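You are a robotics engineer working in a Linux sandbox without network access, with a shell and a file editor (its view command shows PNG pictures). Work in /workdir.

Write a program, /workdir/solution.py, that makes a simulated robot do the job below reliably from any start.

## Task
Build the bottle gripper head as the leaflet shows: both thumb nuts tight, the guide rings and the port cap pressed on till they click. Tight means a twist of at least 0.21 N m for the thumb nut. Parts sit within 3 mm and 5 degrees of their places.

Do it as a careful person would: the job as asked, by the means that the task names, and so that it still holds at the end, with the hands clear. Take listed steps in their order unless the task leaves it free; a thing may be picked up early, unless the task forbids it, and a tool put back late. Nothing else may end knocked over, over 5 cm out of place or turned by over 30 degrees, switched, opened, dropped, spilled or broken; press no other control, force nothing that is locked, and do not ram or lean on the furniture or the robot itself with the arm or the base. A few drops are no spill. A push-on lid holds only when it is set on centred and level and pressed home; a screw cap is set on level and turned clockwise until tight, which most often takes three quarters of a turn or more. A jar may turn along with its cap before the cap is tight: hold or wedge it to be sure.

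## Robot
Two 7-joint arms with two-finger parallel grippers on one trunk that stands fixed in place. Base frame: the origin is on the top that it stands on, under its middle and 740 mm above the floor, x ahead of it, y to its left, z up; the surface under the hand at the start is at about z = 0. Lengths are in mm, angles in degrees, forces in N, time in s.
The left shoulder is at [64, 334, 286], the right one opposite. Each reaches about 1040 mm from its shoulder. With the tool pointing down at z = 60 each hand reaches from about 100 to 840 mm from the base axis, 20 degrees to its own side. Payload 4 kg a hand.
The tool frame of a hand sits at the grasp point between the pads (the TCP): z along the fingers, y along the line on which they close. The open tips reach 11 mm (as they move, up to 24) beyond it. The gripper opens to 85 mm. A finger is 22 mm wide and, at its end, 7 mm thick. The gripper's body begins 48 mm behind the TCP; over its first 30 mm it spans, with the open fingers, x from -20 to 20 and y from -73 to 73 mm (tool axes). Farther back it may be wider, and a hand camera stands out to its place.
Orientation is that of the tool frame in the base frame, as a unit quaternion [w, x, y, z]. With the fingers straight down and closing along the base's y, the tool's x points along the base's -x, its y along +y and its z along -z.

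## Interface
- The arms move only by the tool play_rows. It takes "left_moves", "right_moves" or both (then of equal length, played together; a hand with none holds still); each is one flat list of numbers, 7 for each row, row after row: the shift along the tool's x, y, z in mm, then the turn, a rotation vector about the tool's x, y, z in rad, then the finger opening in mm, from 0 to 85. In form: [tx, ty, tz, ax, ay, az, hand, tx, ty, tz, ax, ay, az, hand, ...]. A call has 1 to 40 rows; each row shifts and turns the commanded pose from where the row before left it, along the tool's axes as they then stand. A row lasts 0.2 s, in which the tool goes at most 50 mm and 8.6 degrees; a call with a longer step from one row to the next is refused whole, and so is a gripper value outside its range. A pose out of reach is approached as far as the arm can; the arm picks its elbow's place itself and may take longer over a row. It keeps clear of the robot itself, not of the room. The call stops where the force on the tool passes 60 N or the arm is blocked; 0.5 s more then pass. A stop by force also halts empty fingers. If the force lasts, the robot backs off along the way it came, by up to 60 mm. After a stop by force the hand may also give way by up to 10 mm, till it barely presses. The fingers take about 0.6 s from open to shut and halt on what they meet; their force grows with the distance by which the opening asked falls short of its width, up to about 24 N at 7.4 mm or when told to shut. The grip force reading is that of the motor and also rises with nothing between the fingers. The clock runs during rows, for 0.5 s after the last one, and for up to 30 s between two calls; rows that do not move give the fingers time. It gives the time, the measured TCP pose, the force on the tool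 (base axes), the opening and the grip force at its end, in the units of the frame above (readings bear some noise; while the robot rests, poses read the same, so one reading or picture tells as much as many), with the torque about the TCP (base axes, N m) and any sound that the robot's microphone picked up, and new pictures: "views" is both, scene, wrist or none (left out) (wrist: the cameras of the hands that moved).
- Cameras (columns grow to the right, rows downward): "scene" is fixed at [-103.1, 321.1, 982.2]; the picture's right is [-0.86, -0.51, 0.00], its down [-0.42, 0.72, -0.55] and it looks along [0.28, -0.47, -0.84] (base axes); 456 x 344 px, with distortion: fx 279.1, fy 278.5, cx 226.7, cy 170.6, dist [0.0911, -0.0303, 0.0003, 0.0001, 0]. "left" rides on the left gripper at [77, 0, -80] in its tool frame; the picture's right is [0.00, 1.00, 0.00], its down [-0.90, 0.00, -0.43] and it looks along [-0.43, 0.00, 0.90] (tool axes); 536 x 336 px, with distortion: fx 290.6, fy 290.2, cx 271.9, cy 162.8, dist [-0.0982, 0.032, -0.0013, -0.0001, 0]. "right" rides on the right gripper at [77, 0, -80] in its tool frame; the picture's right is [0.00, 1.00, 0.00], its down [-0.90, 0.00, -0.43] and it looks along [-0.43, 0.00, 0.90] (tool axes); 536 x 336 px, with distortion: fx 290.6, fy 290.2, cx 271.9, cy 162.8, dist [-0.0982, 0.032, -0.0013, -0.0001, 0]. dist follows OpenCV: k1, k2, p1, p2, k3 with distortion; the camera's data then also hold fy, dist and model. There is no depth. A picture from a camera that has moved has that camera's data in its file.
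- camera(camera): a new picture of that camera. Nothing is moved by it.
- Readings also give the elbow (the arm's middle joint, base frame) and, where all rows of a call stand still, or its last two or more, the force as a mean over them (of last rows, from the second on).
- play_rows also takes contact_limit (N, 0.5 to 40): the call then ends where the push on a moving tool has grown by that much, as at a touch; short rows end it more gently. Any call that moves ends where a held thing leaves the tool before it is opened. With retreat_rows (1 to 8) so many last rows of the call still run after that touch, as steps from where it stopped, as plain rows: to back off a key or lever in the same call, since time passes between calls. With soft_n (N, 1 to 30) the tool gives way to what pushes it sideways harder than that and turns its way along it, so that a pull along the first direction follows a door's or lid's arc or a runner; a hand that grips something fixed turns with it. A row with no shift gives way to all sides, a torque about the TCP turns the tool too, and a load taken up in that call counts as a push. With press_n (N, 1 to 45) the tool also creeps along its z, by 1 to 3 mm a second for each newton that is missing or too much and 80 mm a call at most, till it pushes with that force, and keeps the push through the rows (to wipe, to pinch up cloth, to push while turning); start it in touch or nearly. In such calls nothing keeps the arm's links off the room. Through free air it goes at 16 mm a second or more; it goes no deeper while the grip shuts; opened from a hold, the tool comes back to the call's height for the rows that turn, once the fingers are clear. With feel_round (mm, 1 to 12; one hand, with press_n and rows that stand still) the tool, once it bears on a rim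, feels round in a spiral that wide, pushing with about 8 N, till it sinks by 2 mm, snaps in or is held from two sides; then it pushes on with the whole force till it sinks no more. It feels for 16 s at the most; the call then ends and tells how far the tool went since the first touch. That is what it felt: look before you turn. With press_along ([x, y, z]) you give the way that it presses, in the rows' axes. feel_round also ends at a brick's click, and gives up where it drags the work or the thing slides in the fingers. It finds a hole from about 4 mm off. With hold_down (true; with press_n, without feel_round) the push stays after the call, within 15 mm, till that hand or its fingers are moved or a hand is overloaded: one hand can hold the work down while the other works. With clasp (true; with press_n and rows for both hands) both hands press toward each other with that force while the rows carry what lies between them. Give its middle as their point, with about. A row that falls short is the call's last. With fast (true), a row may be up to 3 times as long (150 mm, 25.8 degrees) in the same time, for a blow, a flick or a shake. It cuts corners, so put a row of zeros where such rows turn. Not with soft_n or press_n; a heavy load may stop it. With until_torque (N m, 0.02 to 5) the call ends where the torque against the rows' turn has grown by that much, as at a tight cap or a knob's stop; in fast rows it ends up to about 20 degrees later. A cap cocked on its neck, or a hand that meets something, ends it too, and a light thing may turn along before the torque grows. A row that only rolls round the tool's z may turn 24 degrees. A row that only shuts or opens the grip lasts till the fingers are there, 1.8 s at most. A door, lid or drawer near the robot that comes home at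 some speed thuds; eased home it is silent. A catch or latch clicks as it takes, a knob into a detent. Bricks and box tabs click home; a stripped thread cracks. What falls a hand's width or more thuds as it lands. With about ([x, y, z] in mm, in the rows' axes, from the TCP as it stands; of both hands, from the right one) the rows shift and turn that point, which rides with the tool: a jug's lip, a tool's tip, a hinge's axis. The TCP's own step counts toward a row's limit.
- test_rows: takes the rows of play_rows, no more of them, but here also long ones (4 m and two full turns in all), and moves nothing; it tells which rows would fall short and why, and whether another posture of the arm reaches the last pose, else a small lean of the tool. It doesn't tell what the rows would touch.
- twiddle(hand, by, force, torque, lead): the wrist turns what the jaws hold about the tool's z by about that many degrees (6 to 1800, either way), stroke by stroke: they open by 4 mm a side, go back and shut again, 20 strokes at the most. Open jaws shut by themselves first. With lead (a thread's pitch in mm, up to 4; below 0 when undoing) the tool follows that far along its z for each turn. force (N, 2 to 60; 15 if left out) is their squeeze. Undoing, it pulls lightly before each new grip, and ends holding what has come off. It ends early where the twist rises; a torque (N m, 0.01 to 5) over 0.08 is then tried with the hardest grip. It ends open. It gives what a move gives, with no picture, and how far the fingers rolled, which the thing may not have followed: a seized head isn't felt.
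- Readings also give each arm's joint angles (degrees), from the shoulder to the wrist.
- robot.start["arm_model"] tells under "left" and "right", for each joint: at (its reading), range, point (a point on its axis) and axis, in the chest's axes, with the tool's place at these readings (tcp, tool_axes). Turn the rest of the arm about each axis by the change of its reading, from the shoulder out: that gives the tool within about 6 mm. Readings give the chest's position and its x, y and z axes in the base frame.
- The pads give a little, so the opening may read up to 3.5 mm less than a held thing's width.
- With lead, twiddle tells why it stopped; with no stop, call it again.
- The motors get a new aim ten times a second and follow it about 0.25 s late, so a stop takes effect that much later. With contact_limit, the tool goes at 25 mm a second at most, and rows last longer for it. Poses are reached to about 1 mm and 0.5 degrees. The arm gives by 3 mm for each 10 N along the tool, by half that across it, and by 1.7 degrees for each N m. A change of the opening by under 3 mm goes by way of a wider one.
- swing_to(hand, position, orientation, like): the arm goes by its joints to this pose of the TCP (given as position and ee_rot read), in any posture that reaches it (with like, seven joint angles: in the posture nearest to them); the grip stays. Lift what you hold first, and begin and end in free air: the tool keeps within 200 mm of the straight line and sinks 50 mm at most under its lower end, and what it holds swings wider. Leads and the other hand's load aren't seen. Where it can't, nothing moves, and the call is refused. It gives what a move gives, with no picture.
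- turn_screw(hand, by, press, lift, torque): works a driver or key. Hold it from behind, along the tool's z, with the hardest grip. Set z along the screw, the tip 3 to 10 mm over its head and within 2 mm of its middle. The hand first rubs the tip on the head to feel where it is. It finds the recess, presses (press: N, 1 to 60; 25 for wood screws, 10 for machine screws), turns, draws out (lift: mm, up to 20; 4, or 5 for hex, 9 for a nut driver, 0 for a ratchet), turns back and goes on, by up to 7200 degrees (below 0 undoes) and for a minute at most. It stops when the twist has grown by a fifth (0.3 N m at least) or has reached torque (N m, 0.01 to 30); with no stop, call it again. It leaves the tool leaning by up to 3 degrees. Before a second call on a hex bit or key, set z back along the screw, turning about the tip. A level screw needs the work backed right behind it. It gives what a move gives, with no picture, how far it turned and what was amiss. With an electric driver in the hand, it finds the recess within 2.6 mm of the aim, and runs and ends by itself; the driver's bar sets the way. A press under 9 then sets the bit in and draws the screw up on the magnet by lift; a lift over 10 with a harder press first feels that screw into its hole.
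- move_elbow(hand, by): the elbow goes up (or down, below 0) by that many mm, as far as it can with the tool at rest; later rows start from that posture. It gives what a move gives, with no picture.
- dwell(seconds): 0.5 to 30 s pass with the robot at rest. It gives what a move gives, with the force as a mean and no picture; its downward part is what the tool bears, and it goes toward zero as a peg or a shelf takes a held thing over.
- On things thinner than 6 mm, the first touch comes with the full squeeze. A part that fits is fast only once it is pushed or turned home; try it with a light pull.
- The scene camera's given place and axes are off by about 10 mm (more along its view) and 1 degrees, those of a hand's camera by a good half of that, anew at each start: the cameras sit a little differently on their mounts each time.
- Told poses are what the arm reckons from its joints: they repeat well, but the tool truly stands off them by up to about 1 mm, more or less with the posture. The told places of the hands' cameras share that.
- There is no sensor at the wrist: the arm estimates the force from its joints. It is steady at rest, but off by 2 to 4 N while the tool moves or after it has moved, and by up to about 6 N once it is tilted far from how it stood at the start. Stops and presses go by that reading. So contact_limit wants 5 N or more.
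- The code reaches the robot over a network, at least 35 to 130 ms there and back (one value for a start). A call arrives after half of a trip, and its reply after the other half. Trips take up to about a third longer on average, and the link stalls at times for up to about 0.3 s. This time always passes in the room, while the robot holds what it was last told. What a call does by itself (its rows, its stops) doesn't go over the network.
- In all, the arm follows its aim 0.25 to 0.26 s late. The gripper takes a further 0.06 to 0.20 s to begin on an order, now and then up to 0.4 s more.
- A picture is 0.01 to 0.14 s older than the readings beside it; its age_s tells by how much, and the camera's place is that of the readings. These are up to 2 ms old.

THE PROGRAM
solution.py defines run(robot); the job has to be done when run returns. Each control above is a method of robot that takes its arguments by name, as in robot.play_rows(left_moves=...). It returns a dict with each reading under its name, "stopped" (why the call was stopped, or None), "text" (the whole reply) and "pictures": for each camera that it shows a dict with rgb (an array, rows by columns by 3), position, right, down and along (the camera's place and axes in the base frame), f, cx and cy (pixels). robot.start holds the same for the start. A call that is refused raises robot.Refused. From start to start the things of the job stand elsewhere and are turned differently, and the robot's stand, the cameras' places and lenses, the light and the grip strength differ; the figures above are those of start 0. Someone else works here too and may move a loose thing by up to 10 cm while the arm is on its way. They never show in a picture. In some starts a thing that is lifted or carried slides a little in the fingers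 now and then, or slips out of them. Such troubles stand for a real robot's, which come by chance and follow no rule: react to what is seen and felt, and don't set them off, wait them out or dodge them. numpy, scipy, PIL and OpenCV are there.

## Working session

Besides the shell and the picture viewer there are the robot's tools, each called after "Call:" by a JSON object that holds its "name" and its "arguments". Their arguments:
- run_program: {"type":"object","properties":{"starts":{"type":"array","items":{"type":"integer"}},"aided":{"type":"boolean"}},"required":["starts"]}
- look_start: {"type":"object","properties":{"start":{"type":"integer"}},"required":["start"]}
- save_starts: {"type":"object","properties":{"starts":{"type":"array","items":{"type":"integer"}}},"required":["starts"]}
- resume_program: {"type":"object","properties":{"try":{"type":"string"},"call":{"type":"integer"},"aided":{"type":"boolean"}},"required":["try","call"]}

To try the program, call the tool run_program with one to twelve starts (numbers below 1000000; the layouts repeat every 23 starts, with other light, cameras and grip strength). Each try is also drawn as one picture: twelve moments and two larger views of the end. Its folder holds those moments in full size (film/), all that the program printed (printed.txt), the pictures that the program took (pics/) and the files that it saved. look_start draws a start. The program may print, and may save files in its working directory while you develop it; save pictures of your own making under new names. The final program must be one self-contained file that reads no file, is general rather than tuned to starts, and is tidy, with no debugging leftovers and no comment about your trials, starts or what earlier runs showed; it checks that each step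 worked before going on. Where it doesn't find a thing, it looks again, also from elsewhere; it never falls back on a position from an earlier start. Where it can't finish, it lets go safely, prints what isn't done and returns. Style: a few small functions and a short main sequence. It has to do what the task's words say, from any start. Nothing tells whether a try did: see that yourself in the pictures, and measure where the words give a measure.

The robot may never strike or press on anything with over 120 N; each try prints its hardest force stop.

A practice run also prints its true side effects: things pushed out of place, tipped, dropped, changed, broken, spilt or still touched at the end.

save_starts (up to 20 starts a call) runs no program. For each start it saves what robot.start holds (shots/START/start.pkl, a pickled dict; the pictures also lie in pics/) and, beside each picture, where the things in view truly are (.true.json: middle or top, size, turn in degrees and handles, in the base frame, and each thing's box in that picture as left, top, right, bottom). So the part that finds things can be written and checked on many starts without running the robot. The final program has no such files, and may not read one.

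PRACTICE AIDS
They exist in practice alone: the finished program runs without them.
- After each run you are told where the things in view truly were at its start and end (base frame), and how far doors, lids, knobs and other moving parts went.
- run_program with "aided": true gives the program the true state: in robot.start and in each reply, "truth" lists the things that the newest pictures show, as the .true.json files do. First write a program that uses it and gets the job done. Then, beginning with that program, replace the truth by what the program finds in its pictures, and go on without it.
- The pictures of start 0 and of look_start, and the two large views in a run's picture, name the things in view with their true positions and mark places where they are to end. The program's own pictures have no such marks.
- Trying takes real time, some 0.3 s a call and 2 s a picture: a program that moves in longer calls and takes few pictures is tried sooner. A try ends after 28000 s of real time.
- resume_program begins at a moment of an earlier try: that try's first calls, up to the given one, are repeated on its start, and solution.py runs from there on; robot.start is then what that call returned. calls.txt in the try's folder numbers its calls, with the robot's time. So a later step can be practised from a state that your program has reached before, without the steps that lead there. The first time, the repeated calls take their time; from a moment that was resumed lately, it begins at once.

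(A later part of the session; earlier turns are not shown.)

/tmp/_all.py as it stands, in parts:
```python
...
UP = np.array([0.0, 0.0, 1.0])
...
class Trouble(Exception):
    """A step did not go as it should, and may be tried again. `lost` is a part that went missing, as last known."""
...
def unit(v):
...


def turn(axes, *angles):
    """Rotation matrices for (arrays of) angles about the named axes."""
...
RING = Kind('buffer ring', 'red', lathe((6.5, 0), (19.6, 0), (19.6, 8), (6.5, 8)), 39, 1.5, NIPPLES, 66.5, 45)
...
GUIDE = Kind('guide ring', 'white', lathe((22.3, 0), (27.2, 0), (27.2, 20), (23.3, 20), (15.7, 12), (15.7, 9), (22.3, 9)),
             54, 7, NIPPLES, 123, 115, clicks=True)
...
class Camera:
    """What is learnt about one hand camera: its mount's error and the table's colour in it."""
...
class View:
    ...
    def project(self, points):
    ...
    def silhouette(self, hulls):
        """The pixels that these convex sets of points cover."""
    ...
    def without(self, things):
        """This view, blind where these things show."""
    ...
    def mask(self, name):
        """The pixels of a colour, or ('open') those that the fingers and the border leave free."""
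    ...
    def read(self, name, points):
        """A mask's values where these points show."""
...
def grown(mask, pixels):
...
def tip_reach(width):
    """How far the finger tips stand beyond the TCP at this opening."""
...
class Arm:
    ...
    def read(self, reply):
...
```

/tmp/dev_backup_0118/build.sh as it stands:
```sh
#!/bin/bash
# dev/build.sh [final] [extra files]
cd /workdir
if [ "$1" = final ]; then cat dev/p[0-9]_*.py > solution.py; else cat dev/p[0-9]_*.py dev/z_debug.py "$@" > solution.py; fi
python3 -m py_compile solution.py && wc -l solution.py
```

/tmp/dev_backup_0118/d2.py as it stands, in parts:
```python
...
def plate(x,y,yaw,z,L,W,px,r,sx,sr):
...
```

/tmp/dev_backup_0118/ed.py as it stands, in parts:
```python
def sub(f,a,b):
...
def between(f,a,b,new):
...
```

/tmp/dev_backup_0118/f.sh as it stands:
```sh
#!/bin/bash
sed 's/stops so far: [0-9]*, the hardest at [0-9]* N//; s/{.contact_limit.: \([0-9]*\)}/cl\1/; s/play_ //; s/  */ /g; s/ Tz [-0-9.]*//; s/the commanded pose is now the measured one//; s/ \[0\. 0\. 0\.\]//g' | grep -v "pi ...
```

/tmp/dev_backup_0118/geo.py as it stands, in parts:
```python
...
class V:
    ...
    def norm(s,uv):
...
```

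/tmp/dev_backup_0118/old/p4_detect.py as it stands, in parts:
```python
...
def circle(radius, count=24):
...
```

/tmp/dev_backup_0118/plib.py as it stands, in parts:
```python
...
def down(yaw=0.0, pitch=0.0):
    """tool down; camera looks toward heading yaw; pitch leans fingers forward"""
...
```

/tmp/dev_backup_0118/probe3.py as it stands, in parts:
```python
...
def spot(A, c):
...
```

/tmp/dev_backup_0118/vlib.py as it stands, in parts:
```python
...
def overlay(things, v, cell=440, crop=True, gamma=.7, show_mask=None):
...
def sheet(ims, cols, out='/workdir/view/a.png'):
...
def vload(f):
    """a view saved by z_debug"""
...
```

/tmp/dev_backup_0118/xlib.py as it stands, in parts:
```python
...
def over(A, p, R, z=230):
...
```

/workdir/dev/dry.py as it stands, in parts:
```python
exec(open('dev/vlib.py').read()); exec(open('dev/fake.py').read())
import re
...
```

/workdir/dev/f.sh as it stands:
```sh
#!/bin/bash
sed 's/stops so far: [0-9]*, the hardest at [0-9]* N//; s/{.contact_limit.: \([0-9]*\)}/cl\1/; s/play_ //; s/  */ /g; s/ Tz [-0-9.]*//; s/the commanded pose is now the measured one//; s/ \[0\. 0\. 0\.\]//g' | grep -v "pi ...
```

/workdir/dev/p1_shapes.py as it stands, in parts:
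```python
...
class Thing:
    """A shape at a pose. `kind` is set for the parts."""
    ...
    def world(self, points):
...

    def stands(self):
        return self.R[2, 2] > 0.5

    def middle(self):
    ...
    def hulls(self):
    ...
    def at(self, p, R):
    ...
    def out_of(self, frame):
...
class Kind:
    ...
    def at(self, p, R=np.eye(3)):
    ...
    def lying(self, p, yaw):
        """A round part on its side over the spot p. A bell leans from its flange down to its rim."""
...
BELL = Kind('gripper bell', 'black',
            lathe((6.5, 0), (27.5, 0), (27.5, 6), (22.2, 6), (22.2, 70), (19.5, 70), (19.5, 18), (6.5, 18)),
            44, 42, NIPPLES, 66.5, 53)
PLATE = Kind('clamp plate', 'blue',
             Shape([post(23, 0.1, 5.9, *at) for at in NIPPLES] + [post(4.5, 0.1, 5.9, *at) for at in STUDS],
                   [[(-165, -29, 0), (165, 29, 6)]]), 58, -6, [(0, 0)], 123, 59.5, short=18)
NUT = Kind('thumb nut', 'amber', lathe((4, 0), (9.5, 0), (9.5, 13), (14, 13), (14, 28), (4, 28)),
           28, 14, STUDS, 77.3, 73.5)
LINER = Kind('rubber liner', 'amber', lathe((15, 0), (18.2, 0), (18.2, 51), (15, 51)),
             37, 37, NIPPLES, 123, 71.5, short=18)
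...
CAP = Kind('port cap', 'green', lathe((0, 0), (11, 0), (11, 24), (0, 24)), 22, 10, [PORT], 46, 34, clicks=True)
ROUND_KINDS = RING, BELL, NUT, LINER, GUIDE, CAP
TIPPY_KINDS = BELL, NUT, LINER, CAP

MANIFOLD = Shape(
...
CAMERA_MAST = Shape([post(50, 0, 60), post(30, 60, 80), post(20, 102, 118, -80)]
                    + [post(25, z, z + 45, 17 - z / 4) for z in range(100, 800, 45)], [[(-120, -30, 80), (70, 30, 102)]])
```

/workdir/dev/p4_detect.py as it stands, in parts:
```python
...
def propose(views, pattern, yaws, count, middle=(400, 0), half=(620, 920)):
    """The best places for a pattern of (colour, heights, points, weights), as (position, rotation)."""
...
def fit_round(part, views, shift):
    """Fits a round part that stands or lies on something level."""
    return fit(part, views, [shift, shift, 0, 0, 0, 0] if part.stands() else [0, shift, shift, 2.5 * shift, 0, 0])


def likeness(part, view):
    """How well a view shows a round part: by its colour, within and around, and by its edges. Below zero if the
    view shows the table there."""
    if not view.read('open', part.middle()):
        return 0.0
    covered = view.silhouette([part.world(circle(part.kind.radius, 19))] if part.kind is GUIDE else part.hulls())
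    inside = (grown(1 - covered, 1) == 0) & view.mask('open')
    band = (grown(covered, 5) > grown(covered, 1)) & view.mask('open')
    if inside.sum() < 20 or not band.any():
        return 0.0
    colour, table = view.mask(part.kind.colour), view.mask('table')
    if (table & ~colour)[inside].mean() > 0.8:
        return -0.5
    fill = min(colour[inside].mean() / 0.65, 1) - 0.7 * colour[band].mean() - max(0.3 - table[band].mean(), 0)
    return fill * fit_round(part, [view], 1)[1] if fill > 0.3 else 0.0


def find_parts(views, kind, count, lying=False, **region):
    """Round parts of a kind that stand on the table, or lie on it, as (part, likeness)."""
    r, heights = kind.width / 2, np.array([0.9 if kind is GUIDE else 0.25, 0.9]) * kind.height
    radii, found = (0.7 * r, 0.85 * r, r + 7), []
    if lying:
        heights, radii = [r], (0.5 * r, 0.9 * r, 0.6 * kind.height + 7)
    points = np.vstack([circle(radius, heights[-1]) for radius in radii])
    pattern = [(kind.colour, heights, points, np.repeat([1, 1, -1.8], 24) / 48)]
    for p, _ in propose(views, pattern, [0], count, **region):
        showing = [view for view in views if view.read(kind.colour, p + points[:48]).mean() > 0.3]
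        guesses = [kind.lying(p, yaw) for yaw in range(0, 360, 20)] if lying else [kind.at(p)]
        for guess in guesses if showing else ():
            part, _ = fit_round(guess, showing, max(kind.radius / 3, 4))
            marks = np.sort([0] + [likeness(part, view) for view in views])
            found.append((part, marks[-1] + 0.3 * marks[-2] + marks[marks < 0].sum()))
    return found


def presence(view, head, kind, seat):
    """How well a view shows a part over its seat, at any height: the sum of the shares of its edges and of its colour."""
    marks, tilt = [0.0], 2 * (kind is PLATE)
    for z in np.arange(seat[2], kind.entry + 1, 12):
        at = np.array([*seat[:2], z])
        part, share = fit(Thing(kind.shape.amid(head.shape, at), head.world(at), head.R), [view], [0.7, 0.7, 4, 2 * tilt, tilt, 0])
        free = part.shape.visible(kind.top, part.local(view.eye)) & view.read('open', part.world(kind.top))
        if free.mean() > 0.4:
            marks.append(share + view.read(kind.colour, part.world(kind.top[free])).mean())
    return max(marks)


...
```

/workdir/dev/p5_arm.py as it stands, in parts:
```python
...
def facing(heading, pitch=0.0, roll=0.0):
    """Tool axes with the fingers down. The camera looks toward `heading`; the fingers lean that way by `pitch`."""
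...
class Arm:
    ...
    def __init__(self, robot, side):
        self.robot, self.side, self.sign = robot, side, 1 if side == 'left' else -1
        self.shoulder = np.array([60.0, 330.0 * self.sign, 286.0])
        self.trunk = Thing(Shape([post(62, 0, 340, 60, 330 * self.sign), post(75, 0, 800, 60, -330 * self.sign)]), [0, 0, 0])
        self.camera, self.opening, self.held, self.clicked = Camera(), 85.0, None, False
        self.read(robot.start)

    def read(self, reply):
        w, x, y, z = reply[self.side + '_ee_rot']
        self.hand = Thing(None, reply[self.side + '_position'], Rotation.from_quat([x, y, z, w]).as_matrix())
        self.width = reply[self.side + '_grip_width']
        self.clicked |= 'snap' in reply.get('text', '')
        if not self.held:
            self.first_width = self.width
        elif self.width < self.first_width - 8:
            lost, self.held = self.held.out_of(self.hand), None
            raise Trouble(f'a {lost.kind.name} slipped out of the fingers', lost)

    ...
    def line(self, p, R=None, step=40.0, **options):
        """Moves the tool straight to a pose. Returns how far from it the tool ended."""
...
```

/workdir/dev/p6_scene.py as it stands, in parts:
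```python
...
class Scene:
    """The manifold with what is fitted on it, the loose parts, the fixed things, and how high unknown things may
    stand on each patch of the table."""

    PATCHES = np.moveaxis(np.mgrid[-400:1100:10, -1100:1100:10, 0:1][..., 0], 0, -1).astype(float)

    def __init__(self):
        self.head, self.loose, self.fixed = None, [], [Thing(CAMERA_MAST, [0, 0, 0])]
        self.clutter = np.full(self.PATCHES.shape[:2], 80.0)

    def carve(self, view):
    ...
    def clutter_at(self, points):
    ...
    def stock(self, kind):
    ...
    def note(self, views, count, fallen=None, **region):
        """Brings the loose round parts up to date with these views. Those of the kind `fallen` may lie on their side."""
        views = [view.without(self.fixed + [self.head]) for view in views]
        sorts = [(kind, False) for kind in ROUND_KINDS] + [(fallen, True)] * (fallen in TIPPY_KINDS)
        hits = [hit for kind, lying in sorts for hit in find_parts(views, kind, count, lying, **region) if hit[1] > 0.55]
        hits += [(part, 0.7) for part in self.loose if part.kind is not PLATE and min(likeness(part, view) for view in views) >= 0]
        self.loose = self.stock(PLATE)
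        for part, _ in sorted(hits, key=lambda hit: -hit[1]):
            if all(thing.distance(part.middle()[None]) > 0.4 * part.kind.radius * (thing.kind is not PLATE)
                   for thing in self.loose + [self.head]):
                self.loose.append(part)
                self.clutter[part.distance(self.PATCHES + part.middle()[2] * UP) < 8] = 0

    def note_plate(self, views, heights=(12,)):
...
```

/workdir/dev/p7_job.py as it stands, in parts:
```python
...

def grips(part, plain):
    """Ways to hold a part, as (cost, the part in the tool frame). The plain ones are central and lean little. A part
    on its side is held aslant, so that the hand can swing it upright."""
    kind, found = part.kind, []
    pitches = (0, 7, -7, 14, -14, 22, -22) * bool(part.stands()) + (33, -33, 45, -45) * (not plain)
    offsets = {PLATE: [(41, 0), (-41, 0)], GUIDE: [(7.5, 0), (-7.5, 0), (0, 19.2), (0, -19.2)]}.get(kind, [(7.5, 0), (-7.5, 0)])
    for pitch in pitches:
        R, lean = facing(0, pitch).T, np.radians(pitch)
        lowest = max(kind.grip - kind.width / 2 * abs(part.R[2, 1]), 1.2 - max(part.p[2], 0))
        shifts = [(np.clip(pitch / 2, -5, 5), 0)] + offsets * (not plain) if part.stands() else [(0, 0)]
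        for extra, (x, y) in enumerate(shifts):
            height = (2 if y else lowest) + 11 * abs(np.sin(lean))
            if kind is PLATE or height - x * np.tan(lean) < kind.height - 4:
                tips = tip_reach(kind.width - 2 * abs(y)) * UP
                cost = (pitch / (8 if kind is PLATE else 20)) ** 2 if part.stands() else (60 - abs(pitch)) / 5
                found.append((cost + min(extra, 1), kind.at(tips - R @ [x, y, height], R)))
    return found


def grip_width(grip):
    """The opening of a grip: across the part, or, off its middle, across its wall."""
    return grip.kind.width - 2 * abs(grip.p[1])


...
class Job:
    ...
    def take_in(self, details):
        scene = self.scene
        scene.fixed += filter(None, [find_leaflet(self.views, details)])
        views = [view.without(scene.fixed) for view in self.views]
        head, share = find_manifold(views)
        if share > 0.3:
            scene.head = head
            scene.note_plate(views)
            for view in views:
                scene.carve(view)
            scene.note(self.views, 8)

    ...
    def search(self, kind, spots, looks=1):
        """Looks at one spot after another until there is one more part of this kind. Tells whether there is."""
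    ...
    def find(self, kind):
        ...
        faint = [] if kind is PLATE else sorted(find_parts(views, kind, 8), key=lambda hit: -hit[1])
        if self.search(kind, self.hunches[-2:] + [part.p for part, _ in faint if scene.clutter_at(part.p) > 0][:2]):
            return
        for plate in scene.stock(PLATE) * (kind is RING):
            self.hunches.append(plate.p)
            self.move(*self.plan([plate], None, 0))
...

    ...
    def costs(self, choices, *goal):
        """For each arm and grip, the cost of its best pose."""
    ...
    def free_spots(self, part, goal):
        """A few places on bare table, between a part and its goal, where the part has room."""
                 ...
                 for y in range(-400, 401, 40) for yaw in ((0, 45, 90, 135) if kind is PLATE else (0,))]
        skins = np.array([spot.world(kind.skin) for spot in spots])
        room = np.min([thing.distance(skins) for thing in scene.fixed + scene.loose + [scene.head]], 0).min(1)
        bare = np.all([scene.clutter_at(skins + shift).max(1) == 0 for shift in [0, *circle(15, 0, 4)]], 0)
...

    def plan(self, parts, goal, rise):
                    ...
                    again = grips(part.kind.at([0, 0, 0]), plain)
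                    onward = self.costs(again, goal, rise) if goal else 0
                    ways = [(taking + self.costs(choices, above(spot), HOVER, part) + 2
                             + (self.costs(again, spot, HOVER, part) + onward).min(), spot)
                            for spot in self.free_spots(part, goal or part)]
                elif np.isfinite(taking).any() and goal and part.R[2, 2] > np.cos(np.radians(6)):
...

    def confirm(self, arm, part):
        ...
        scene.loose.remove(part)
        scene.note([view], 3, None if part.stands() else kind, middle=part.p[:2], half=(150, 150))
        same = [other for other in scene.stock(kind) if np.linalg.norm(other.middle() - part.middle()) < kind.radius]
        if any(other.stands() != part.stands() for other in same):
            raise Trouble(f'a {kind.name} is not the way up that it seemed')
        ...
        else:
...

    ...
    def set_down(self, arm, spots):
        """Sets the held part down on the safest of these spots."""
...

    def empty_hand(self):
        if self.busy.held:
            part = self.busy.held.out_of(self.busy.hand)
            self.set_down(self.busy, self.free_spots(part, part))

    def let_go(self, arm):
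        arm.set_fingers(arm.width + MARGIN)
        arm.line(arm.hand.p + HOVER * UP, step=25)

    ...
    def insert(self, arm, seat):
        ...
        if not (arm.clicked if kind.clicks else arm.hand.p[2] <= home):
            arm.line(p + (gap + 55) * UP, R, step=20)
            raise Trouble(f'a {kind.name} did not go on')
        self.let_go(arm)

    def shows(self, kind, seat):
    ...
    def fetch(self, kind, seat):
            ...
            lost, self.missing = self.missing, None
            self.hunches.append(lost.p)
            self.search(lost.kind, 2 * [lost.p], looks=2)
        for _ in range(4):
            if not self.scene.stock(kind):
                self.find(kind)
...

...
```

```bash
cd /workdir; sed -n '366,390p' runs/031_start8/log.txt | dev/f.sh 230; grep "picture" runs/031_start8/log.txt | awk '$1>520 && $1<720 {printf "%s:%s:%s ", $1,$3,$5}'; echo; sed -n '120,130p;149,160p;405,414p;650,661p' runs/031_start15/log.txt | dev/f.sh 200
```

```text
 626.2 plan -> (<gripper bell [-142. 200.1 25.9] [ 0. 86. -159.8]>, left, <gripper bell [34.8 0. 57.3] [180. -45. 180.]>, <gripper bell [160. 80. 0.]>) cpu 9.7
 626.2 PICK (<gripper bell [-142. 200.1 25.9] [ 0. 86. -159.8]>, left, <gripper bell [34.8 0. 57.3] [180. -45. 180.]>)
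 639.2 #244 l 3 [134.2 115.2 210.3] [140.1 19.9 0.1] w 53.9 F [ 1.5 0. -0.9] j3 29 f0 
 646.3 #245 l 25 [-206.3 214.6 105.5] [130.9 -40.6 -42.8] w 53.9 F [ 0.5 -0.7 0.3] j3 -11 f0 
 646.3 fit in confirm <gripper bell [-142. 200.1 25.9] [ 0. 86. -159.8]> moved [ 0. 0.1 -2.9] [-1. -0. -0.] share 0.71
 648.8 #247 l 1 cl10 [-203.9 212.7 70.4] [132. -40.6 -43.1] w 53.9 F [ 0.2 -0.9 -0.6] j3 -10 f0 
 650.8 #248 l 1 cl8 [-204.2 212.5 35.7] [131.6 -40.7 -43.1] w 53.9 F [0. 0.1 0.6] j3 -10 f0 
 652.3 #249 l 3 [-204.6 213.2 35.3] [131.9 -40.3 -42.6] w 46.0 F [-0.4 -2.2 -0.3] j3 -10 f25 
 654.2 #250 l 3 [-204.3 212.6 104.4] [132.1 -40.4 -43.3] w 45.5 F [-1.6 -2.1 -1.4] j3 -10 f24 
 654.2 SET_DOWN (left, (<gripper bell [160. 80. 0.]>))
 663.9 #251 l 40 [146.7 66.7 198.7] [104.5 39.8 0.5] w 45.5 F [-1.5 -0.2 -0.2] j3 48 f24 
 665.1 #252 l 3 [163.4 64.9 135.8] [100.2 45.2 0.2] w 45.5 F [ 1. -0.7 -3.4] j3 44 f24 
 668.3 #253 l 2 cl10 [163.3 64.2 81.6] [99.7 45.1 0.2] w 44.9 F [-0.4 -1.3 -2.1] j3 42 f23 STOP 
 669.4 #254 l 5 cl6 [163.1 63.6 81.3] [99.6 45.1 0.3] w 44.9 F [-0.6 -0.2 -2.5] j3 41 f22 STOP 
 670.9 #255 l 3 [163.2 63.6 81.3] [99.7 45.1 0.2] w 55.2 F [-0.4 0.1 -3. ] j3 41 f0 
 672.3 #256 l 3 [163.6 64. 151.9] [99.6 45. 0.2] w 55.2 F [ 0.1 -0.7 -1. ] j3 44 f0 
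 672.3 plan -> (<gripper bell [160. 80. 0.]>, left, <gripper bell [15.7 0. 64.6] [180. -14. 180.]>, None) cpu 8.1
 672.3 PICK (<gripper bell [160. 80. 0.]>, left, <gripper bell [15.7 0. 64.6] [180. -14. 180.]>)
 682.2 #257 l 3 [163.6 64.1 151.6] [99.7 45.1 0.2] w 54.3 F [-0.5 -2.7 -1.5] j3 44 f0 
 684.5 #258 l 8 [160.7 79. 136.3] [110.1 14.3 0.2] w 54.3 F [-1.9 0.5 0.5] j3 52 f0 
 684.5 fit in confirm <gripper bell [160. 80. 0.]> moved [2.1 1.2 0. ] share 0.10
 684.5 TROUBLE in confirm a gripper bell is no longer where it was seen
 684.5 TROUBLE in pick a gripper bell is no longer where it was seen
526.7:v059:shows 533.1:v060:shows 538.4:v061:shows 542.5:v062:search 546.5:v063:search 550.8:v064:search 556.1:v065:search 576.7:v066:pick 576.7:v067:shows 589.0:v068:shows 592.7:v069:shows 600.7:v070:search 606.5:v071:search 612.9:v072:search 615.9:v073:search 626.2:v074:search 646.3:v075:pick 684.5:v076:pick 684.5:v077:shows 689.2:v078:shows 693.8:v079:shows 696.3:v080:search 699.5:v081:search 704.3:v082:search 709.2:v083:search 716.2:v084:search 
 193.3 #86 l 12 [109.6 -89.1 134.4] [149.8 0.3 -0.1] w 48.1 F [0.4 1.7 1.2] j3 -32 f0 
 194.7 #87 l 3 [109.7 -89.3 134.7] [149.8 0.2 0.1] w 54.0 F [1.5 0.9 1.7] j3 -32 f0 
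 194.7 fit in confirm <gripper bell [109. -89.9 0. ]> moved [-0.7 -0.9 0. ] share 0.62
 197.0 #89 l 1 cl10 [107.9 -91. 99. ] [150.2 -0.2 0.2] w 54.0 F [ 1.3 -0.7 2.4] j3 -30 f0 
 199.1 #90 l 1 cl8 [108.9 -90.9 64.7] [149.9 0.1 -0.2] w 54.0 F [-1.1 -1. 1.2] j3 -28 f0 
 200.8 #91 l 3 [108.8 -91.1 65. ] [149.9 -0. 0. ] w 44.8 F [-0.7 1.2 1.9] j3 -28 f32 
 202.0 #92 l 3 [108.3 -90.8 134.7] [149.9 -0. 0.1] w 44.8 F [ 1.3 -0.7 -0.2] j3 -32 f32 
 202.0 INSERT (left, [ 0 0 53])
 204.4 #93 l 8 [ 268. -199.4 189.2] [150. 0.6 0. ] w 0.0 F [0. 1.3 1.3] j3 -31 f24 STOP heard: thud | stopped in row 8 (left hand): the held thing left the tool; 
 204.4 TROUBLE in insert a gripper bell slipped out of the fingers
 221.0 PICK (<gripper bell [ 135. -110.3 0. ]>, left, <gripper bell [ 0. 0. 64.5] [180. 0. 180.]>)
 228.1 #104 l 3 [ 245.8 -235.1 230.8] [60.1 5. 0.2] w 54.3 F [-0.3 1.3 -0.9] j3 -50 f0 
 230.3 #105 l 7 [ 135.1 -109.7 133.6] [59.8 0.2 -0.3] w 54.3 F [-1.2 0.5 2.2] j3 -53 f0 
 230.3 fit in confirm <gripper bell [ 135. -110.3 0. ]> moved [-0.4 -0.3 0. ] share 0.78
 232.5 #107 l 1 cl10 [ 134.8 -110.9 100.1] [60.3 -0.3 0. ] w 54.3 F [-0.3 1.3 0.6] j3 -51 f0 
 234.6 #108 l 1 cl8 [ 134.7 -111. 64.7] [59.8 -0.3 0. ] w 54.3 F [0.6 1.1 0.6] j3 -48 f0 
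 236.0 #109 l 3 [ 134.2 -111.3 64.7] [59.8 0. -0.2] w 44.8 F [-0.2 2. 2.2] j3 -48 f32 
 237.2 #110 l 3 [ 135.2 -110.5 134.3] [59.8 0.1 0.1] w 44.8 F [0. 0.6 2.2] j3 -53 f31 
 237.2 INSERT (left, [ 0 0 53])
 239.7 #111 l 7 [ 265.1 -201.6 185.4] [69.9 -0.1 0.1] w 0.0 F [-0.6 -0.3 2. ] j3 -50 f26 STOP heard: thud | stopped in row 7 (left hand): the held thing left the tool; 
 239.7 TROUBLE in insert a gripper bell slipped out of the fingers
 646.2 PICK (<thumb nut [ 170.7 -280.3 0. ]>, left, <thumb nut [ 0.2 0. 44. ] [180. 22. 180.]>)
 657.3 #291 l 3 [264.6 -52.8 173.9] [69.8 -0.1 -0.1] w 38.4 F [-1.5 -0.2 -0.1] j3 -64 f0 
 660.0 #292 l 9 [ 170.6 -264.2 111.2] [ 90.2 -21.9 0.1] w 38.4 F [0.8 0.5 2.8] j3 -47 f0 
 660.0 fit in confirm <thumb nut [ 170.7 -280.3 0. ]> moved [-0.1 0.7 0. ] share 0.85
 662.3 #294 l 1 cl10 [ 171. -262.8 75.4] [ 90.1 -22. 0. ] w 38.4 F [2.1 0.8 2.6] j3 -42 f0 
 664.5 #295 l 1 cl8 [ 170.4 -263.1 40.2] [ 89.8 -22.1 -0.1] w 38.4 F [0.6 0.2 3.5] j3 -38 f0 
 665.9 #296 l 3 [ 170.5 -263.1 40.4] [ 89.8 -22.1 -0.1] w 27.2 F [ 1.1 -0.4 2.9] j3 -38 f32 
 667.1 #297 l 3 [ 171.1 -263.5 111.3] [ 89.8 -22.2 -0.2] w 0.0 F [ 1.2 -3. 1.7] j3 -47 f23 
 667.1 TROUBLE in pick a thumb nut slipped out of the fingers
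1061.9 PICK (<guide ring [ 225. -533.9 0. ]>, right, <guide ring [ 4.5 0. 28.5] [180. -7. 180.]>)
1065.9 #483 r 10 [ 225.4 -533.3 98.8] [140.3 7.1 0.2] w 46.0 F [1.4 0.5 4.8] j3 -15 f0 
1067.3 #484 r 3 [ 225.4 -533.3 99.1] [140.3 7. 0.3] w 64.0 F [ 2.2 -1.6 1.9] j3 -15 f0 
1067.3 fit in confirm <guide ring [ 225. -533.9 0. ]> moved [ 0.2 -0.4 0. ] share 0.86
1069.7 #486 r 1 cl10 [ 224.5 -533.4 64.2] [140.2 6.9 -0.3] w 64.0 F [1. 0.5 2.7] j3 -13 f0 
1071.7 #487 r 1 cl8 [ 224.9 -534.1 28.5] [139.9 7.1 0.2] w 64.0 F [ 2.8 -0.6 1.9] j3 -8 f0 
1073.3 #488 r 3 [ 224.9 -534.1 28.6] [139.9 7.1 0.2] w 53.2 F [ 0.6 -0.6 1.3] j3 -8 f32 
1074.7 #489 r 3 [ 223.8 -533.6 99.5] [139.9 6.7 -0.1] w 53.2 F [ 1.9 -0.1 1.4] j3 -16 f32 
1074.7 INSERT (right, [ 0 0 115])
1077.2 #490 r 12 [ 307.5 -347.6 198.4] [162.6 7.2 0.2] w 0.0 F [0.7 0.5 2.5] j3 -34 f24 STOP heard: thud | stopped in row 10 (right hand): the held thing left the tool; 
1077.2 TROUBLE in insert a guide ring slipped out of the fingers
```

```bash
cd /workdir
cat > /tmp/t9.py <<'EOF'
exec(open('dev/vlib.py').read())
ims=[]
for f in sorted(glob.glob('runs/031_start15/v*.pkl')):
    v=vload(f)
    g=[o for o in v.d['truth'] or [] if o['name']=='guide ring' and abs(o['centre'][2]-28)<2]
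    if g and v.read('open',np.array(g[0]['centre'],float)):
        u=v.project(np.array(g[0]['centre'],float)); d=np.linalg.norm(v.eye-g[0]['centre'])
        if d<450:
            z=d/75; A=np.array([[z,0,130-z*u[0]],[0,z,130-z*u[1]]])
            im=cv2.warpAffine(v.rgb,A,(260,260),flags=cv2.INTER_CUBIC); cv2.putText(im,v.name,(2,12),0,.45,(255,0,0))
            m=cv2.warpAffine(v.mask('white').astype(np.uint8)*255,A,(260,260)); ims.append(np.vstack([im,np.dstack([m]*3)])); G=g[0]
print(len(ims),G); sheet(ims[:6],6)
EOF
python3 /tmp/t9.py; sed -n '428,445p' runs/031_start15/log.txt | grep "PICK\|plan" | cut -c1-200; grep -A28 "slipped" runs/031_start22/log.txt | grep "PICK\|slipped" | cut -c1-200
```

```text
12 {'name': 'guide ring', 'centre': [256.0, -555.0, 28.0], 'size': [55.0, 55.0, 20.0], 'yaw': 87.0, 'tilt': 90, 'foot_top_z': [-8.0, 64.0]}
 700.4    plan -> (<thumb nut [ 175.8 -273.1    0. ] [0. 0. 0.]>, left, <thumb nut [-11.4   0.   39.3] [180.  22. 180.]>, None) cpu 10.5
 700.4 PICK (<thumb nut [ 175.8 -273.1    0. ] [0. 0. 0.]>, left, <thumb nut [-11.4   0.   39.3] [180.  22. 180.]>)
1131.5 TROUBLE in insert a guide ring slipped out of the fingers
1156.6 PICK (<guide ring [ 111.  -475.3    0. ] [0. 0. 0.]>, right, <guide ring [ 8.8  0.  29.1] [180. -22. 180.]>)
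```

View /workdir/view/a.png

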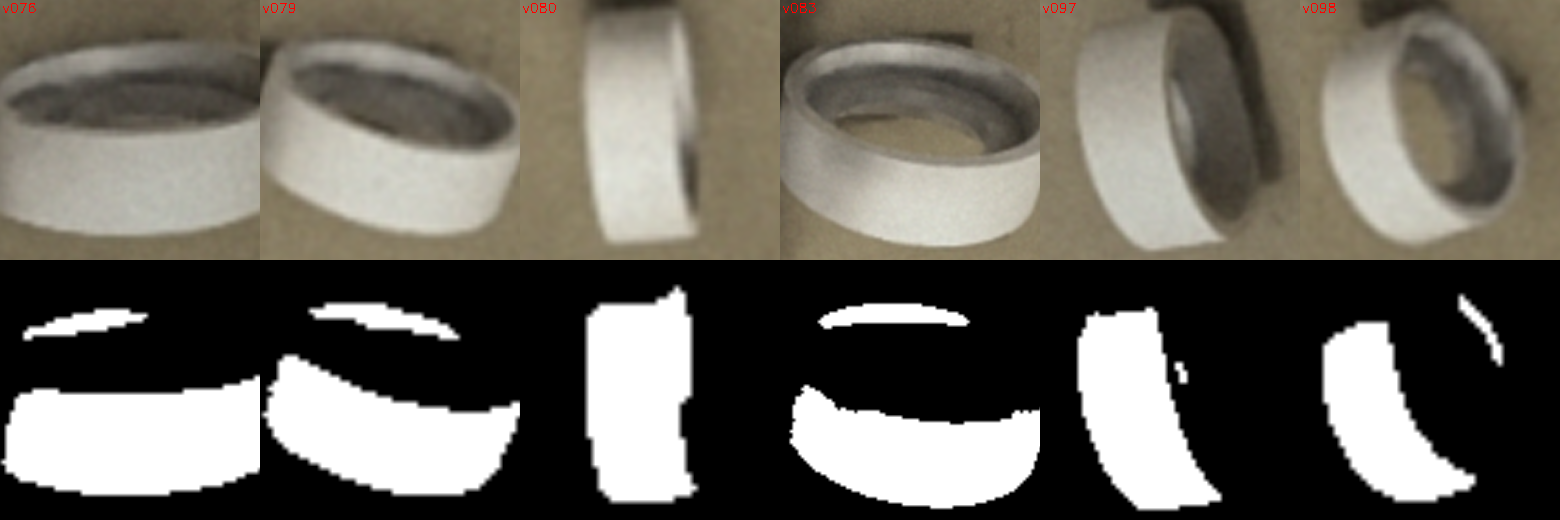

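```bash
cd /workdir; cat > /tmp/e3.py <<'EOF'
exec(open('/workdir/dev/ed.py').read())
sub('p1_shapes.py', '''    def stands(self):
        return self.R[2, 2] > 0.5
''', '''    def way_up(self):
        """1 if upright, 0 if on its side, -1 if upside down."""
        return round(self.R[2, 2])

    def flipped(self):
        return self.at(self.world([0, 0, self.kind.height]), self.R @ turn('x', 180))
''')
sub('p1_shapes.py', "TIPPY_KINDS = BELL, NUT, LINER, CAP\n", "")
sub('p6_scene.py', "(fallen in TIPPY_KINDS)", "(fallen in ROUND_KINDS)")
sub('p6_scene.py', "Those of the kind `fallen` may lie on their side.", "Those of the kind `fallen` may have tipped over.")
sub('p6_scene.py', "self.head, self.loose, self.fixed = None, [], [Thing(CAMERA_MAST, [0, 0, 0])]", "self.head, self.loose, self.fixed, self.uneven = None, [], [Thing(CAMERA_MAST, [0, 0, 0])], []")
sub('p6_scene.py', '''    """The manifold with what is fitted on it, the loose parts, the fixed things, and how high unknown things may
    stand on each patch of the table."""''', '''    """The manifold with what is fitted on it, the loose parts, the fixed things, the place where the plate lay on its
    battens, and how high unknown things may stand on each patch of the table."""''')
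sub('p7_job.py', "            scene.note_plate(views)\n            for view", "            scene.note_plate(views)\n            scene.uneven = scene.stock(PLATE)\n            for view")
sub('p7_job.py', "for thing in scene.fixed + scene.loose + [scene.head]], 0).min(1)", "for thing in scene.fixed + scene.loose + scene.uneven + [scene.head]], 0).min(1)")
sub('p4_detect.py', "if part.stands() else [0, shift", "if part.way_up() else [0, shift")
between('p4_detect.py', "    covered = view.silhouette([part.world(circle", "    if inside.sum()", '''    hulls = part.hulls()
    covered = lit = view.silhouette(hulls)
    if part.kind is GUIDE:  # it is white only where it faces up
        corners = np.vstack(hulls)
        lit = view.silhouette([corners[corners[:, 2] > 0.7 * corners[:, 2].max()]])
    inside = (grown(1 - lit, 1) == 0) & view.mask('open')
    band = (grown(covered, 5) > grown(covered, 1)) & view.mask('open')
''')
between('p4_detect.py', "def find_parts(", "def presence(", '''def find_parts(views, kind, count, fallen=False, **region):
    """Round parts of a kind that stand upright on the table, or else have fallen over, as (part, likeness)."""
    r, heights = kind.width / 2, np.array([0.9 if kind is GUIDE else 0.25, 0.9]) * kind.height
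    radii, found = (0.7 * r, 0.85 * r, r + 7), []
    if fallen:
        core = min(r, kind.height / 2)
        heights, radii = [1.5 * r], (0.5 * core, 0.9 * core, np.hypot(r, kind.height / 2) + 4)
    points = np.vstack([circle(radius, heights[-1]) for radius in radii])
    pattern = [(kind.colour, heights, points, np.repeat([1, 1, -1.8], 24) / 48)]
    for p, _ in propose(views, pattern, [0], count, **region):
        showing = [view for view in views if view.read(kind.colour, p + points[:48]).mean() > 0.3]
        guesses = [kind.at(p)]
        if fallen:
            guesses = [kind.lying(p, yaw) for yaw in range(0, 360, 20)] + [kind.at(p).flipped()] * (kind is NUT)
        for guess in guesses if showing else ():
            part, _ = fit_round(guess, showing, max(kind.radius / 3, 4))
            marks = np.sort([0] + [likeness(part, view) for view in views])
            found.append((part, marks[-1] + 0.3 * marks[-2] + marks[marks < 0].sum()))
    return found


''')
between('p7_job.py', "def grips(", "def grip_width(", '''def grips(part, plain):
    """Ways to hold a part, as (cost, the part in the tool frame). The plain ones are central and lean little. A part
    that is not upright is held aslant, so that the hand can give it a quarter turn."""
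    kind, way_up, found = part.kind, part.way_up(), []
    pitches = (0, 7, -7, 14, -14, 22, -22) * (way_up > 0) + (33, -33, 45, -45) * (not plain)
    offsets = {PLATE: [(41, 0), (-41, 0)], GUIDE: [(7.5, 0), (-7.5, 0), (0, 19.2), (0, -19.2)]}.get(kind, [(7.5, 0), (-7.5, 0)])
    lowest = max(kind.grip - kind.width / 2 * abs(part.R[2, 1]) * (kind is PLATE), 1.2 - max(part.p[2], 0))
    for pitch in pitches:
        R, lean = facing(0, pitch).T, np.radians(pitch)
        shifts = [(np.clip(pitch / 2, -5, 5), 0)] + offsets * (not plain) if way_up > 0 else [(0, 0)]
        for extra, (x, y) in enumerate(shifts):
            height = (2 if y or way_up < 0 else lowest) + 11 * abs(np.sin(lean))
            if kind is PLATE or height - x * np.tan(lean) < kind.height - 4:
                grip = kind.at(tip_reach(kind.width - 2 * abs(y)) * UP - R @ [x, y, height], R)
                cost = (pitch / (8 if kind is PLATE else 20)) ** 2 if way_up > 0 else (60 - abs(pitch)) / 5
                found.append((cost + min(extra, 1), grip.flipped() if way_up < 0 else grip))
    return found


''')
sub('p7_job.py', """                    onward = self.costs(again, goal, rise) if goal else 0
""", """                    spots, onward = self.free_spots(part, goal or part), self.costs(again, goal, rise) if goal else 0
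                    if part.way_up() < 0:
                        spots, onward = [part.kind.lying(spot.p, yaw) for spot in spots[:2] for yaw in (0, 90, 180, 270)], 0
""")
sub('p7_job.py', "                            for spot in self.free_spots(part, goal or part)]", "                            for spot in spots]")
sub('p7_job.py', "None if part.stands() else kind,", "None if part.way_up() > 0 else kind,")
sub('p7_job.py', "other.stands() != part.stands()", "abs(other.way_up()) != abs(part.way_up())")
between('p7_job.py', "    def empty_hand(", "    def let_go(", '''    def empty_hand(self):
        arm = self.busy
        if arm.held:
            part = arm.held.out_of(arm.hand)
            self.set_down(arm, [spot.flipped() if arm.held.R[2, 2] > 0 else spot for spot in self.free_spots(part, part)])

''')
sub('p7_job.py', """            arm.line(p + (gap + 55) * UP, R, step=20)
            raise Trouble(f'a {kind.name} did not go on')""", """            arm.line(p + (gap + 55) * UP, R, step=20)
            if kind.clicks and any(lost.kind is kind for lost in self.hunches):
                arm.held = arm.held.flipped()  # it may have landed upside down, which looks much the same
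            raise Trouble(f'a {kind.name} did not go on')""")
sub('p7_job.py', "self.hunches.append(lost.p)", "self.hunches.append(lost)")
sub('p7_job.py', "self.hunches.append(plate.p)", "self.hunches.append(plate)")
sub('p7_job.py', "        if self.search(kind, self.hunches[-2:] + [part.p for part, _ in faint if scene.clutter_at(part.p) > 0][:2]):",
 "        hunches = self.hunches[:-3:-1] + [part for part, _ in faint if scene.clutter_at(part.p) > 0][:2]\n        if self.search(kind, [part.p for part in hunches]):")
sub('p7_job.py', "        for _ in range(4):\n            if not self.scene.stock", "        for _ in range(6):\n            if not self.scene.stock")
sub('p5_arm.py', """        self.hand = Thing(None, reply[self.side + '_position'], Rotation.from_quat([x, y, z, w]).as_matrix())
""", """        before, self.hand = self.hand, Thing(None, reply[self.side + '_position'], Rotation.from_quat([x, y, z, w]).as_matrix())
""")
sub('p5_arm.py', """            lost, self.held = self.held.out_of(self.hand), None
""", """            lost, self.held, back = self.held.out_of(self.hand), None, before.p - self.hand.p
            lost.p += unit(back) * min(np.linalg.norm(back), 200)  # the call ends a little after the slip
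""")
sub('p5_arm.py', "self.camera, self.opening, self.held, self.clicked = Camera(), 85.0, None, False", "self.camera, self.hand, self.opening, self.held, self.clicked = Camera(), None, 85.0, None, False")
EOF
python3 /tmp/e3.py; grep -n "stands()" dev/p*.py; dev/build.sh
cat > /tmp/t10.py <<'EOF'
exec(open('dev/vlib.py').read())
for run,name,z,kind in (('031_start15','guide ring',28,GUIDE),('031_start8','gripper bell',26,BELL)):
  for f in sorted(glob.glob(f'runs/{run}/v*.pkl')):
    v=vload(f)
    g=[o for o in v.d['truth'] or [] if o['name']==name and o.get('tilt',0)>60]
    if g and v.read('open',np.array(g[0]['centre'],float)):
        c=np.array(g[0]['centre'],float); vv=v.without([v.head,Thing(CAMERA_MAST,[0,0,0])]); t=time.time()
        hits=sorted(find_parts([vv],kind,4,True,middle=c[:2]+[50,30],half=(300,300)),key=lambda h:-h[1])
        up=max([h[1] for h in find_parts([vv],kind,4,middle=c[:2],half=(60,60))],default=0)
        print(v.name,'d %.0f'%np.linalg.norm(v.eye-c),[((h[0].middle()-c).round(),round(np.degrees(np.arctan2(h[0].R[1,2],h[0].R[0,2]))),round(h[1],2)) for h in hits[:2]],'upright %.2f'%up,'%.1fs'%(time.time()-t))
EOF
python3 /tmp/t10.py
```

```text
1384 solution.py
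v076 d 333 [(array([-1.,  0., -1.]), 177, np.float64(0.53)), (array([-147.,  118.,   -1.]), -146, np.float64(0.47))] upright 0.14 1.1s
v077 d 631 [(array([-0.,  2., -1.]), -4, np.float64(0.88)), (array([-1.,  2., -1.]), -4, np.float64(0.88))] upright 0.23 1.5s
v078 d 588 [(array([-2.,  3., -1.]), -3, np.float64(0.96)), (array([-2.,  3., -1.]), -3, np.float64(0.96))] upright 0.18 1.5s
v079 d 389 [(array([-0.,  1., -1.]), -4, np.float64(0.64)), (array([-0.,  1., -1.]), -4, np.float64(0.64))] upright 0.25 1.5s
v080 d 438 [(array([-1.,  2., -1.]), 177, np.float64(0.91)), (array([-1.,  2., -1.]), 177, np.float64(0.91))] upright 0.15 1.6s
v082 d 472 [(array([-1.,  2., -1.]), -4, np.float64(0.87)), (array([-1.,  2., -1.]), -4, np.float64(0.87))] upright 0.20 1.5s
v083 d 211 [(array([-1.,  0., -1.]), -3, np.float64(0.61)), (array([-1.,  0., -1.]), -2, np.float64(0.6))] upright 0.20 1.3s
v094 d 532 [(array([ 0.,  2., -1.]), -4, np.float64(0.72)), (array([-0.,  2., -1.]), -4, np.float64(0.72))] upright 0.29 1.4s
v097 d 316 [(array([-1.,  0., -1.]), 177, np.float64(0.68)), (array([-1.,  1., -1.]), 177, np.float64(0.68))] upright 0.20 1.4s
v098 d 408 [(array([ 0.,  1., -1.]), -2, np.float64(0.65)), (array([ 0.,  1., -1.]), -2, np.float64(0.64))] upright 0.25 1.4s
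v102 d 894 [(array([ 4., 11., -1.]), -6, np.float64(0.77)), (array([ 4., 11., -1.]), -6, np.float64(0.75))] upright 0.29 1.2s
v105 d 546 [(array([-1.,  1., -1.]), 177, np.float64(0.54)), (array([-2.,  1., -1.]), -3, np.float64(0.48))] upright 0.29 0.7s
v107 d 343 [(array([ 0.,  0., -1.]), -4, np.float64(0.81)), (array([ 0.,  0., -1.]), -4, np.float64(0.81))] upright 0.14 0.7s
v108 d 450 [(array([ 2.,  0., -1.]), -6, np.float64(0.35)), (array([ 2.,  0., -1.]), -6, np.float64(0.35))] upright 0.00 1.1s
v121 d 554 [(array([ 1., -1., -1.]), 177, np.float64(0.67)), (array([ 1., -2., -1.]), 171, np.float64(0.66))] upright 0.24 1.3s
v124 d 801 [(array([ 6., 36., -1.]), -17, np.float64(0.74)), (array([ 8., 42., -1.]), 162, np.float64(0.73))] upright 0.26 1.0s
v125 d 321 [(array([-0.,  0., -1.]), 176, np.float64(0.79)), (array([-0.,  0., -1.]), 177, np.float64(0.78))] upright 0.18 0.8s
v126 d 334 [(array([-2., -0., -1.]), -2, np.float64(0.65)), (array([-2.,  0., -1.]), 178, np.float64(0.47))] upright 0.24 1.6s
v135 d 397 [(array([ 0.,  0., -1.]), 177, np.float64(0.73)), (array([ 0.,  1., -1.]), 178, np.float64(0.73))] upright 0.18 0.4s
v136 d 386 [(array([-0.,  1., -1.]), -4, np.float64(0.65)), (array([-1., -0., -1.]), 10, np.float64(0.48))] upright 0.34 1.6s
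v065 d 457 [(array([ 26., -17.,   1.]), 78, np.float64(0.32)), (array([ 25., -17.,   1.]), 78, np.float64(0.32))] upright 0.27 1.7s
v074 d 480 [(array([32., -5.,  1.]), -115, np.float64(0.47)), (array([ 29., -11.,  -0.]), -117, np.float64(0.45))] upright 0.29 1.8s
v075 d 195 [(array([ 1., -0., -1.]), 161, np.float64(0.52)), (array([ 1., -0., -1.]), 160, np.float64(0.48))] upright 0.16 1.3s
```

```bash
cd /workdir; cat > /tmp/t11.py <<'EOF'
exec(open('dev/vlib.py').read())
ims=[]
for n in (63,64,65,74,75):
    v=vload(f'runs/031_start8/v{n:03d}.pkl')
    g=[o for o in v.d['truth'] or [] if o['name']=='gripper bell' and o.get('tilt',0)>60]
    print(n,g)
    part=BELL.lying(np.array([*(g[0]['centre'][:2] if g else (-175,212)),0.]),161)
    part,s=fit_round(part,[v],4); print(part.middle(),s,likeness(part,v), likeness(part,v.without([v.head,Thing(CAMERA_MAST,[0,0,0])])))
    ims.append(np.vstack([overlay([part],v,cell=300),overlay([part],v,cell=300,crop=False)]))
sheet(ims,5)
EOF
python3 /tmp/t11.py
```

```text
63 [{'name': 'gripper bell', 'centre': [-173.0, 211.0, 25.0], 'size': [55.0, 55.0, 70.0], 'yaw': 60.0, 'tilt': 95, 'foot_top_z': [-14.0, 64.0]}]
[-173.83  211.66   24.98] 0.8918919 0.0 0.0
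64 [{'name': 'gripper bell', 'centre': [-173.0, 211.0, 25.0], 'size': [55.0, 55.0, 70.0], 'yaw': 60.0, 'tilt': 95, 'foot_top_z': [-14.0, 64.0]}]
[-172.92  210.97   25.06] 0.0 0.0 0.0
65 [{'name': 'gripper bell', 'centre': [-173.0, 211.0, 25.0], 'size': [55.0, 55.0, 70.0], 'yaw': 60.0, 'tilt': 95, 'foot_top_z': [-14.0, 64.0]}]
[-175.1   211.36   24.91] 0.8485353 0.8205198736812758 0.8213343270706094
74 [{'name': 'gripper bell', 'centre': [-173.0, 211.0, 25.0], 'size': [55.0, 55.0, 70.0], 'yaw': 60.0, 'tilt': 95, 'foot_top_z': [-14.0, 64.0]}]
[-174.28  211.85   24.95] 0.82529795 0.788154129023558 0.7802725969033593
75 [{'name': 'gripper bell', 'centre': [-173.0, 211.0, 25.0], 'size': [55.0, 55.0, 70.0], 'yaw': 60.0, 'tilt': 95, 'foot_top_z': [-14.0, 64.0]}]
[-172.54  210.74   25.09] 0.70536196 0.4851430092987261 0.4919514208494886Traceback (most recent call last):
  File "/tmp/t11.py", line 10, in <module>
    sheet(ims,5)
    ~~~~~^^^^^^^
  File "<string>", line 29, in sheet
    return _nx.concatenate(arrs, 1, dtype=dtype, casting=casting)
           ~~~~~~~~~~~~~~~^^^^^^^^^^^^^^^^^^^^^^^^^^^^^^^^^^^^^^^
ValueError: all the input array dimensions except for the concatenation axis must match exactly, but along dimension 0, the array at index 0 has size 488 and the array at index 1 has size 376
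```

View /workdir/view/a.png

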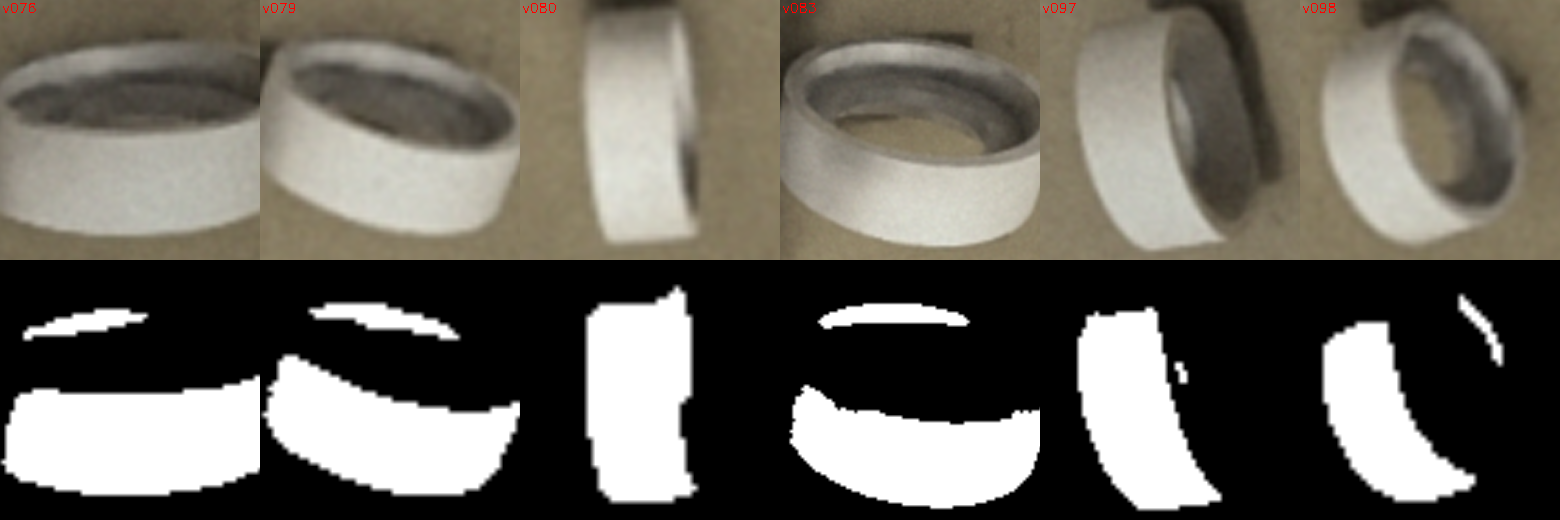

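```bash
cd /workdir; cat > /tmp/t11.py <<'EOF'
exec(open('dev/vlib.py').read())
ims=[]
kind=BELL
for n in (65,74,75):
    v=vload(f'runs/031_start8/v{n:03d}.pkl'); c=np.array([-173,211,25.])
    r=22
    for hz in (1,1.5):
        core=22; radii=(0.5 * core, 0.9 * core, np.hypot(r, kind.height / 2) + 4)
        points = np.vstack([circle(radius, hz*r) for radius in radii])
        print(n,hz,[(p-c)[:2] for p,_ in propose([v],[(kind.colour, [hz*r], points, np.repeat([1, 1, -1.8], 24) / 48)],[0],4,middle=c[:2],half=(200,200))])
    u=v.project(c); d=np.linalg.norm(v.eye-c); z=d/130; A=np.array([[z,0,150-z*u[0]],[0,z,150-z*u[1]]])
    im=cv2.warpAffine(v.rgb,A,(300,300),flags=cv2.INTER_CUBIC); m=cv2.warpAffine(v.mask('black').astype(np.uint8)*255,A,(300,300)); ims.append(np.vstack([im,np.dstack([m]*3)]))
sheet(ims,3)
EOF
python3 /tmp/t11.py
```

```text
65 1 [array([ 16., -12.]), array([20., -4.]), array([24., -8.]), array([24., -4.])]
65 1.5 [array([ 32., -12.]), array([36., -4.]), array([40., -8.]), array([-120.,   92.])]
74 1 [array([24., -4.]), array([-4.,  4.]), array([-128.,   48.]), array([-124.,   56.])]
74 1.5 [array([ 40., -20.]), array([ 40., -12.]), array([ 44., -12.]), array([-164.,  116.])]
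75 1 [array([24.,  0.]), array([192.,  68.])]
75 1.5 [array([20., -4.]), array([20.,  0.]), array([24.,  0.]), array([168.,  48.])]
```

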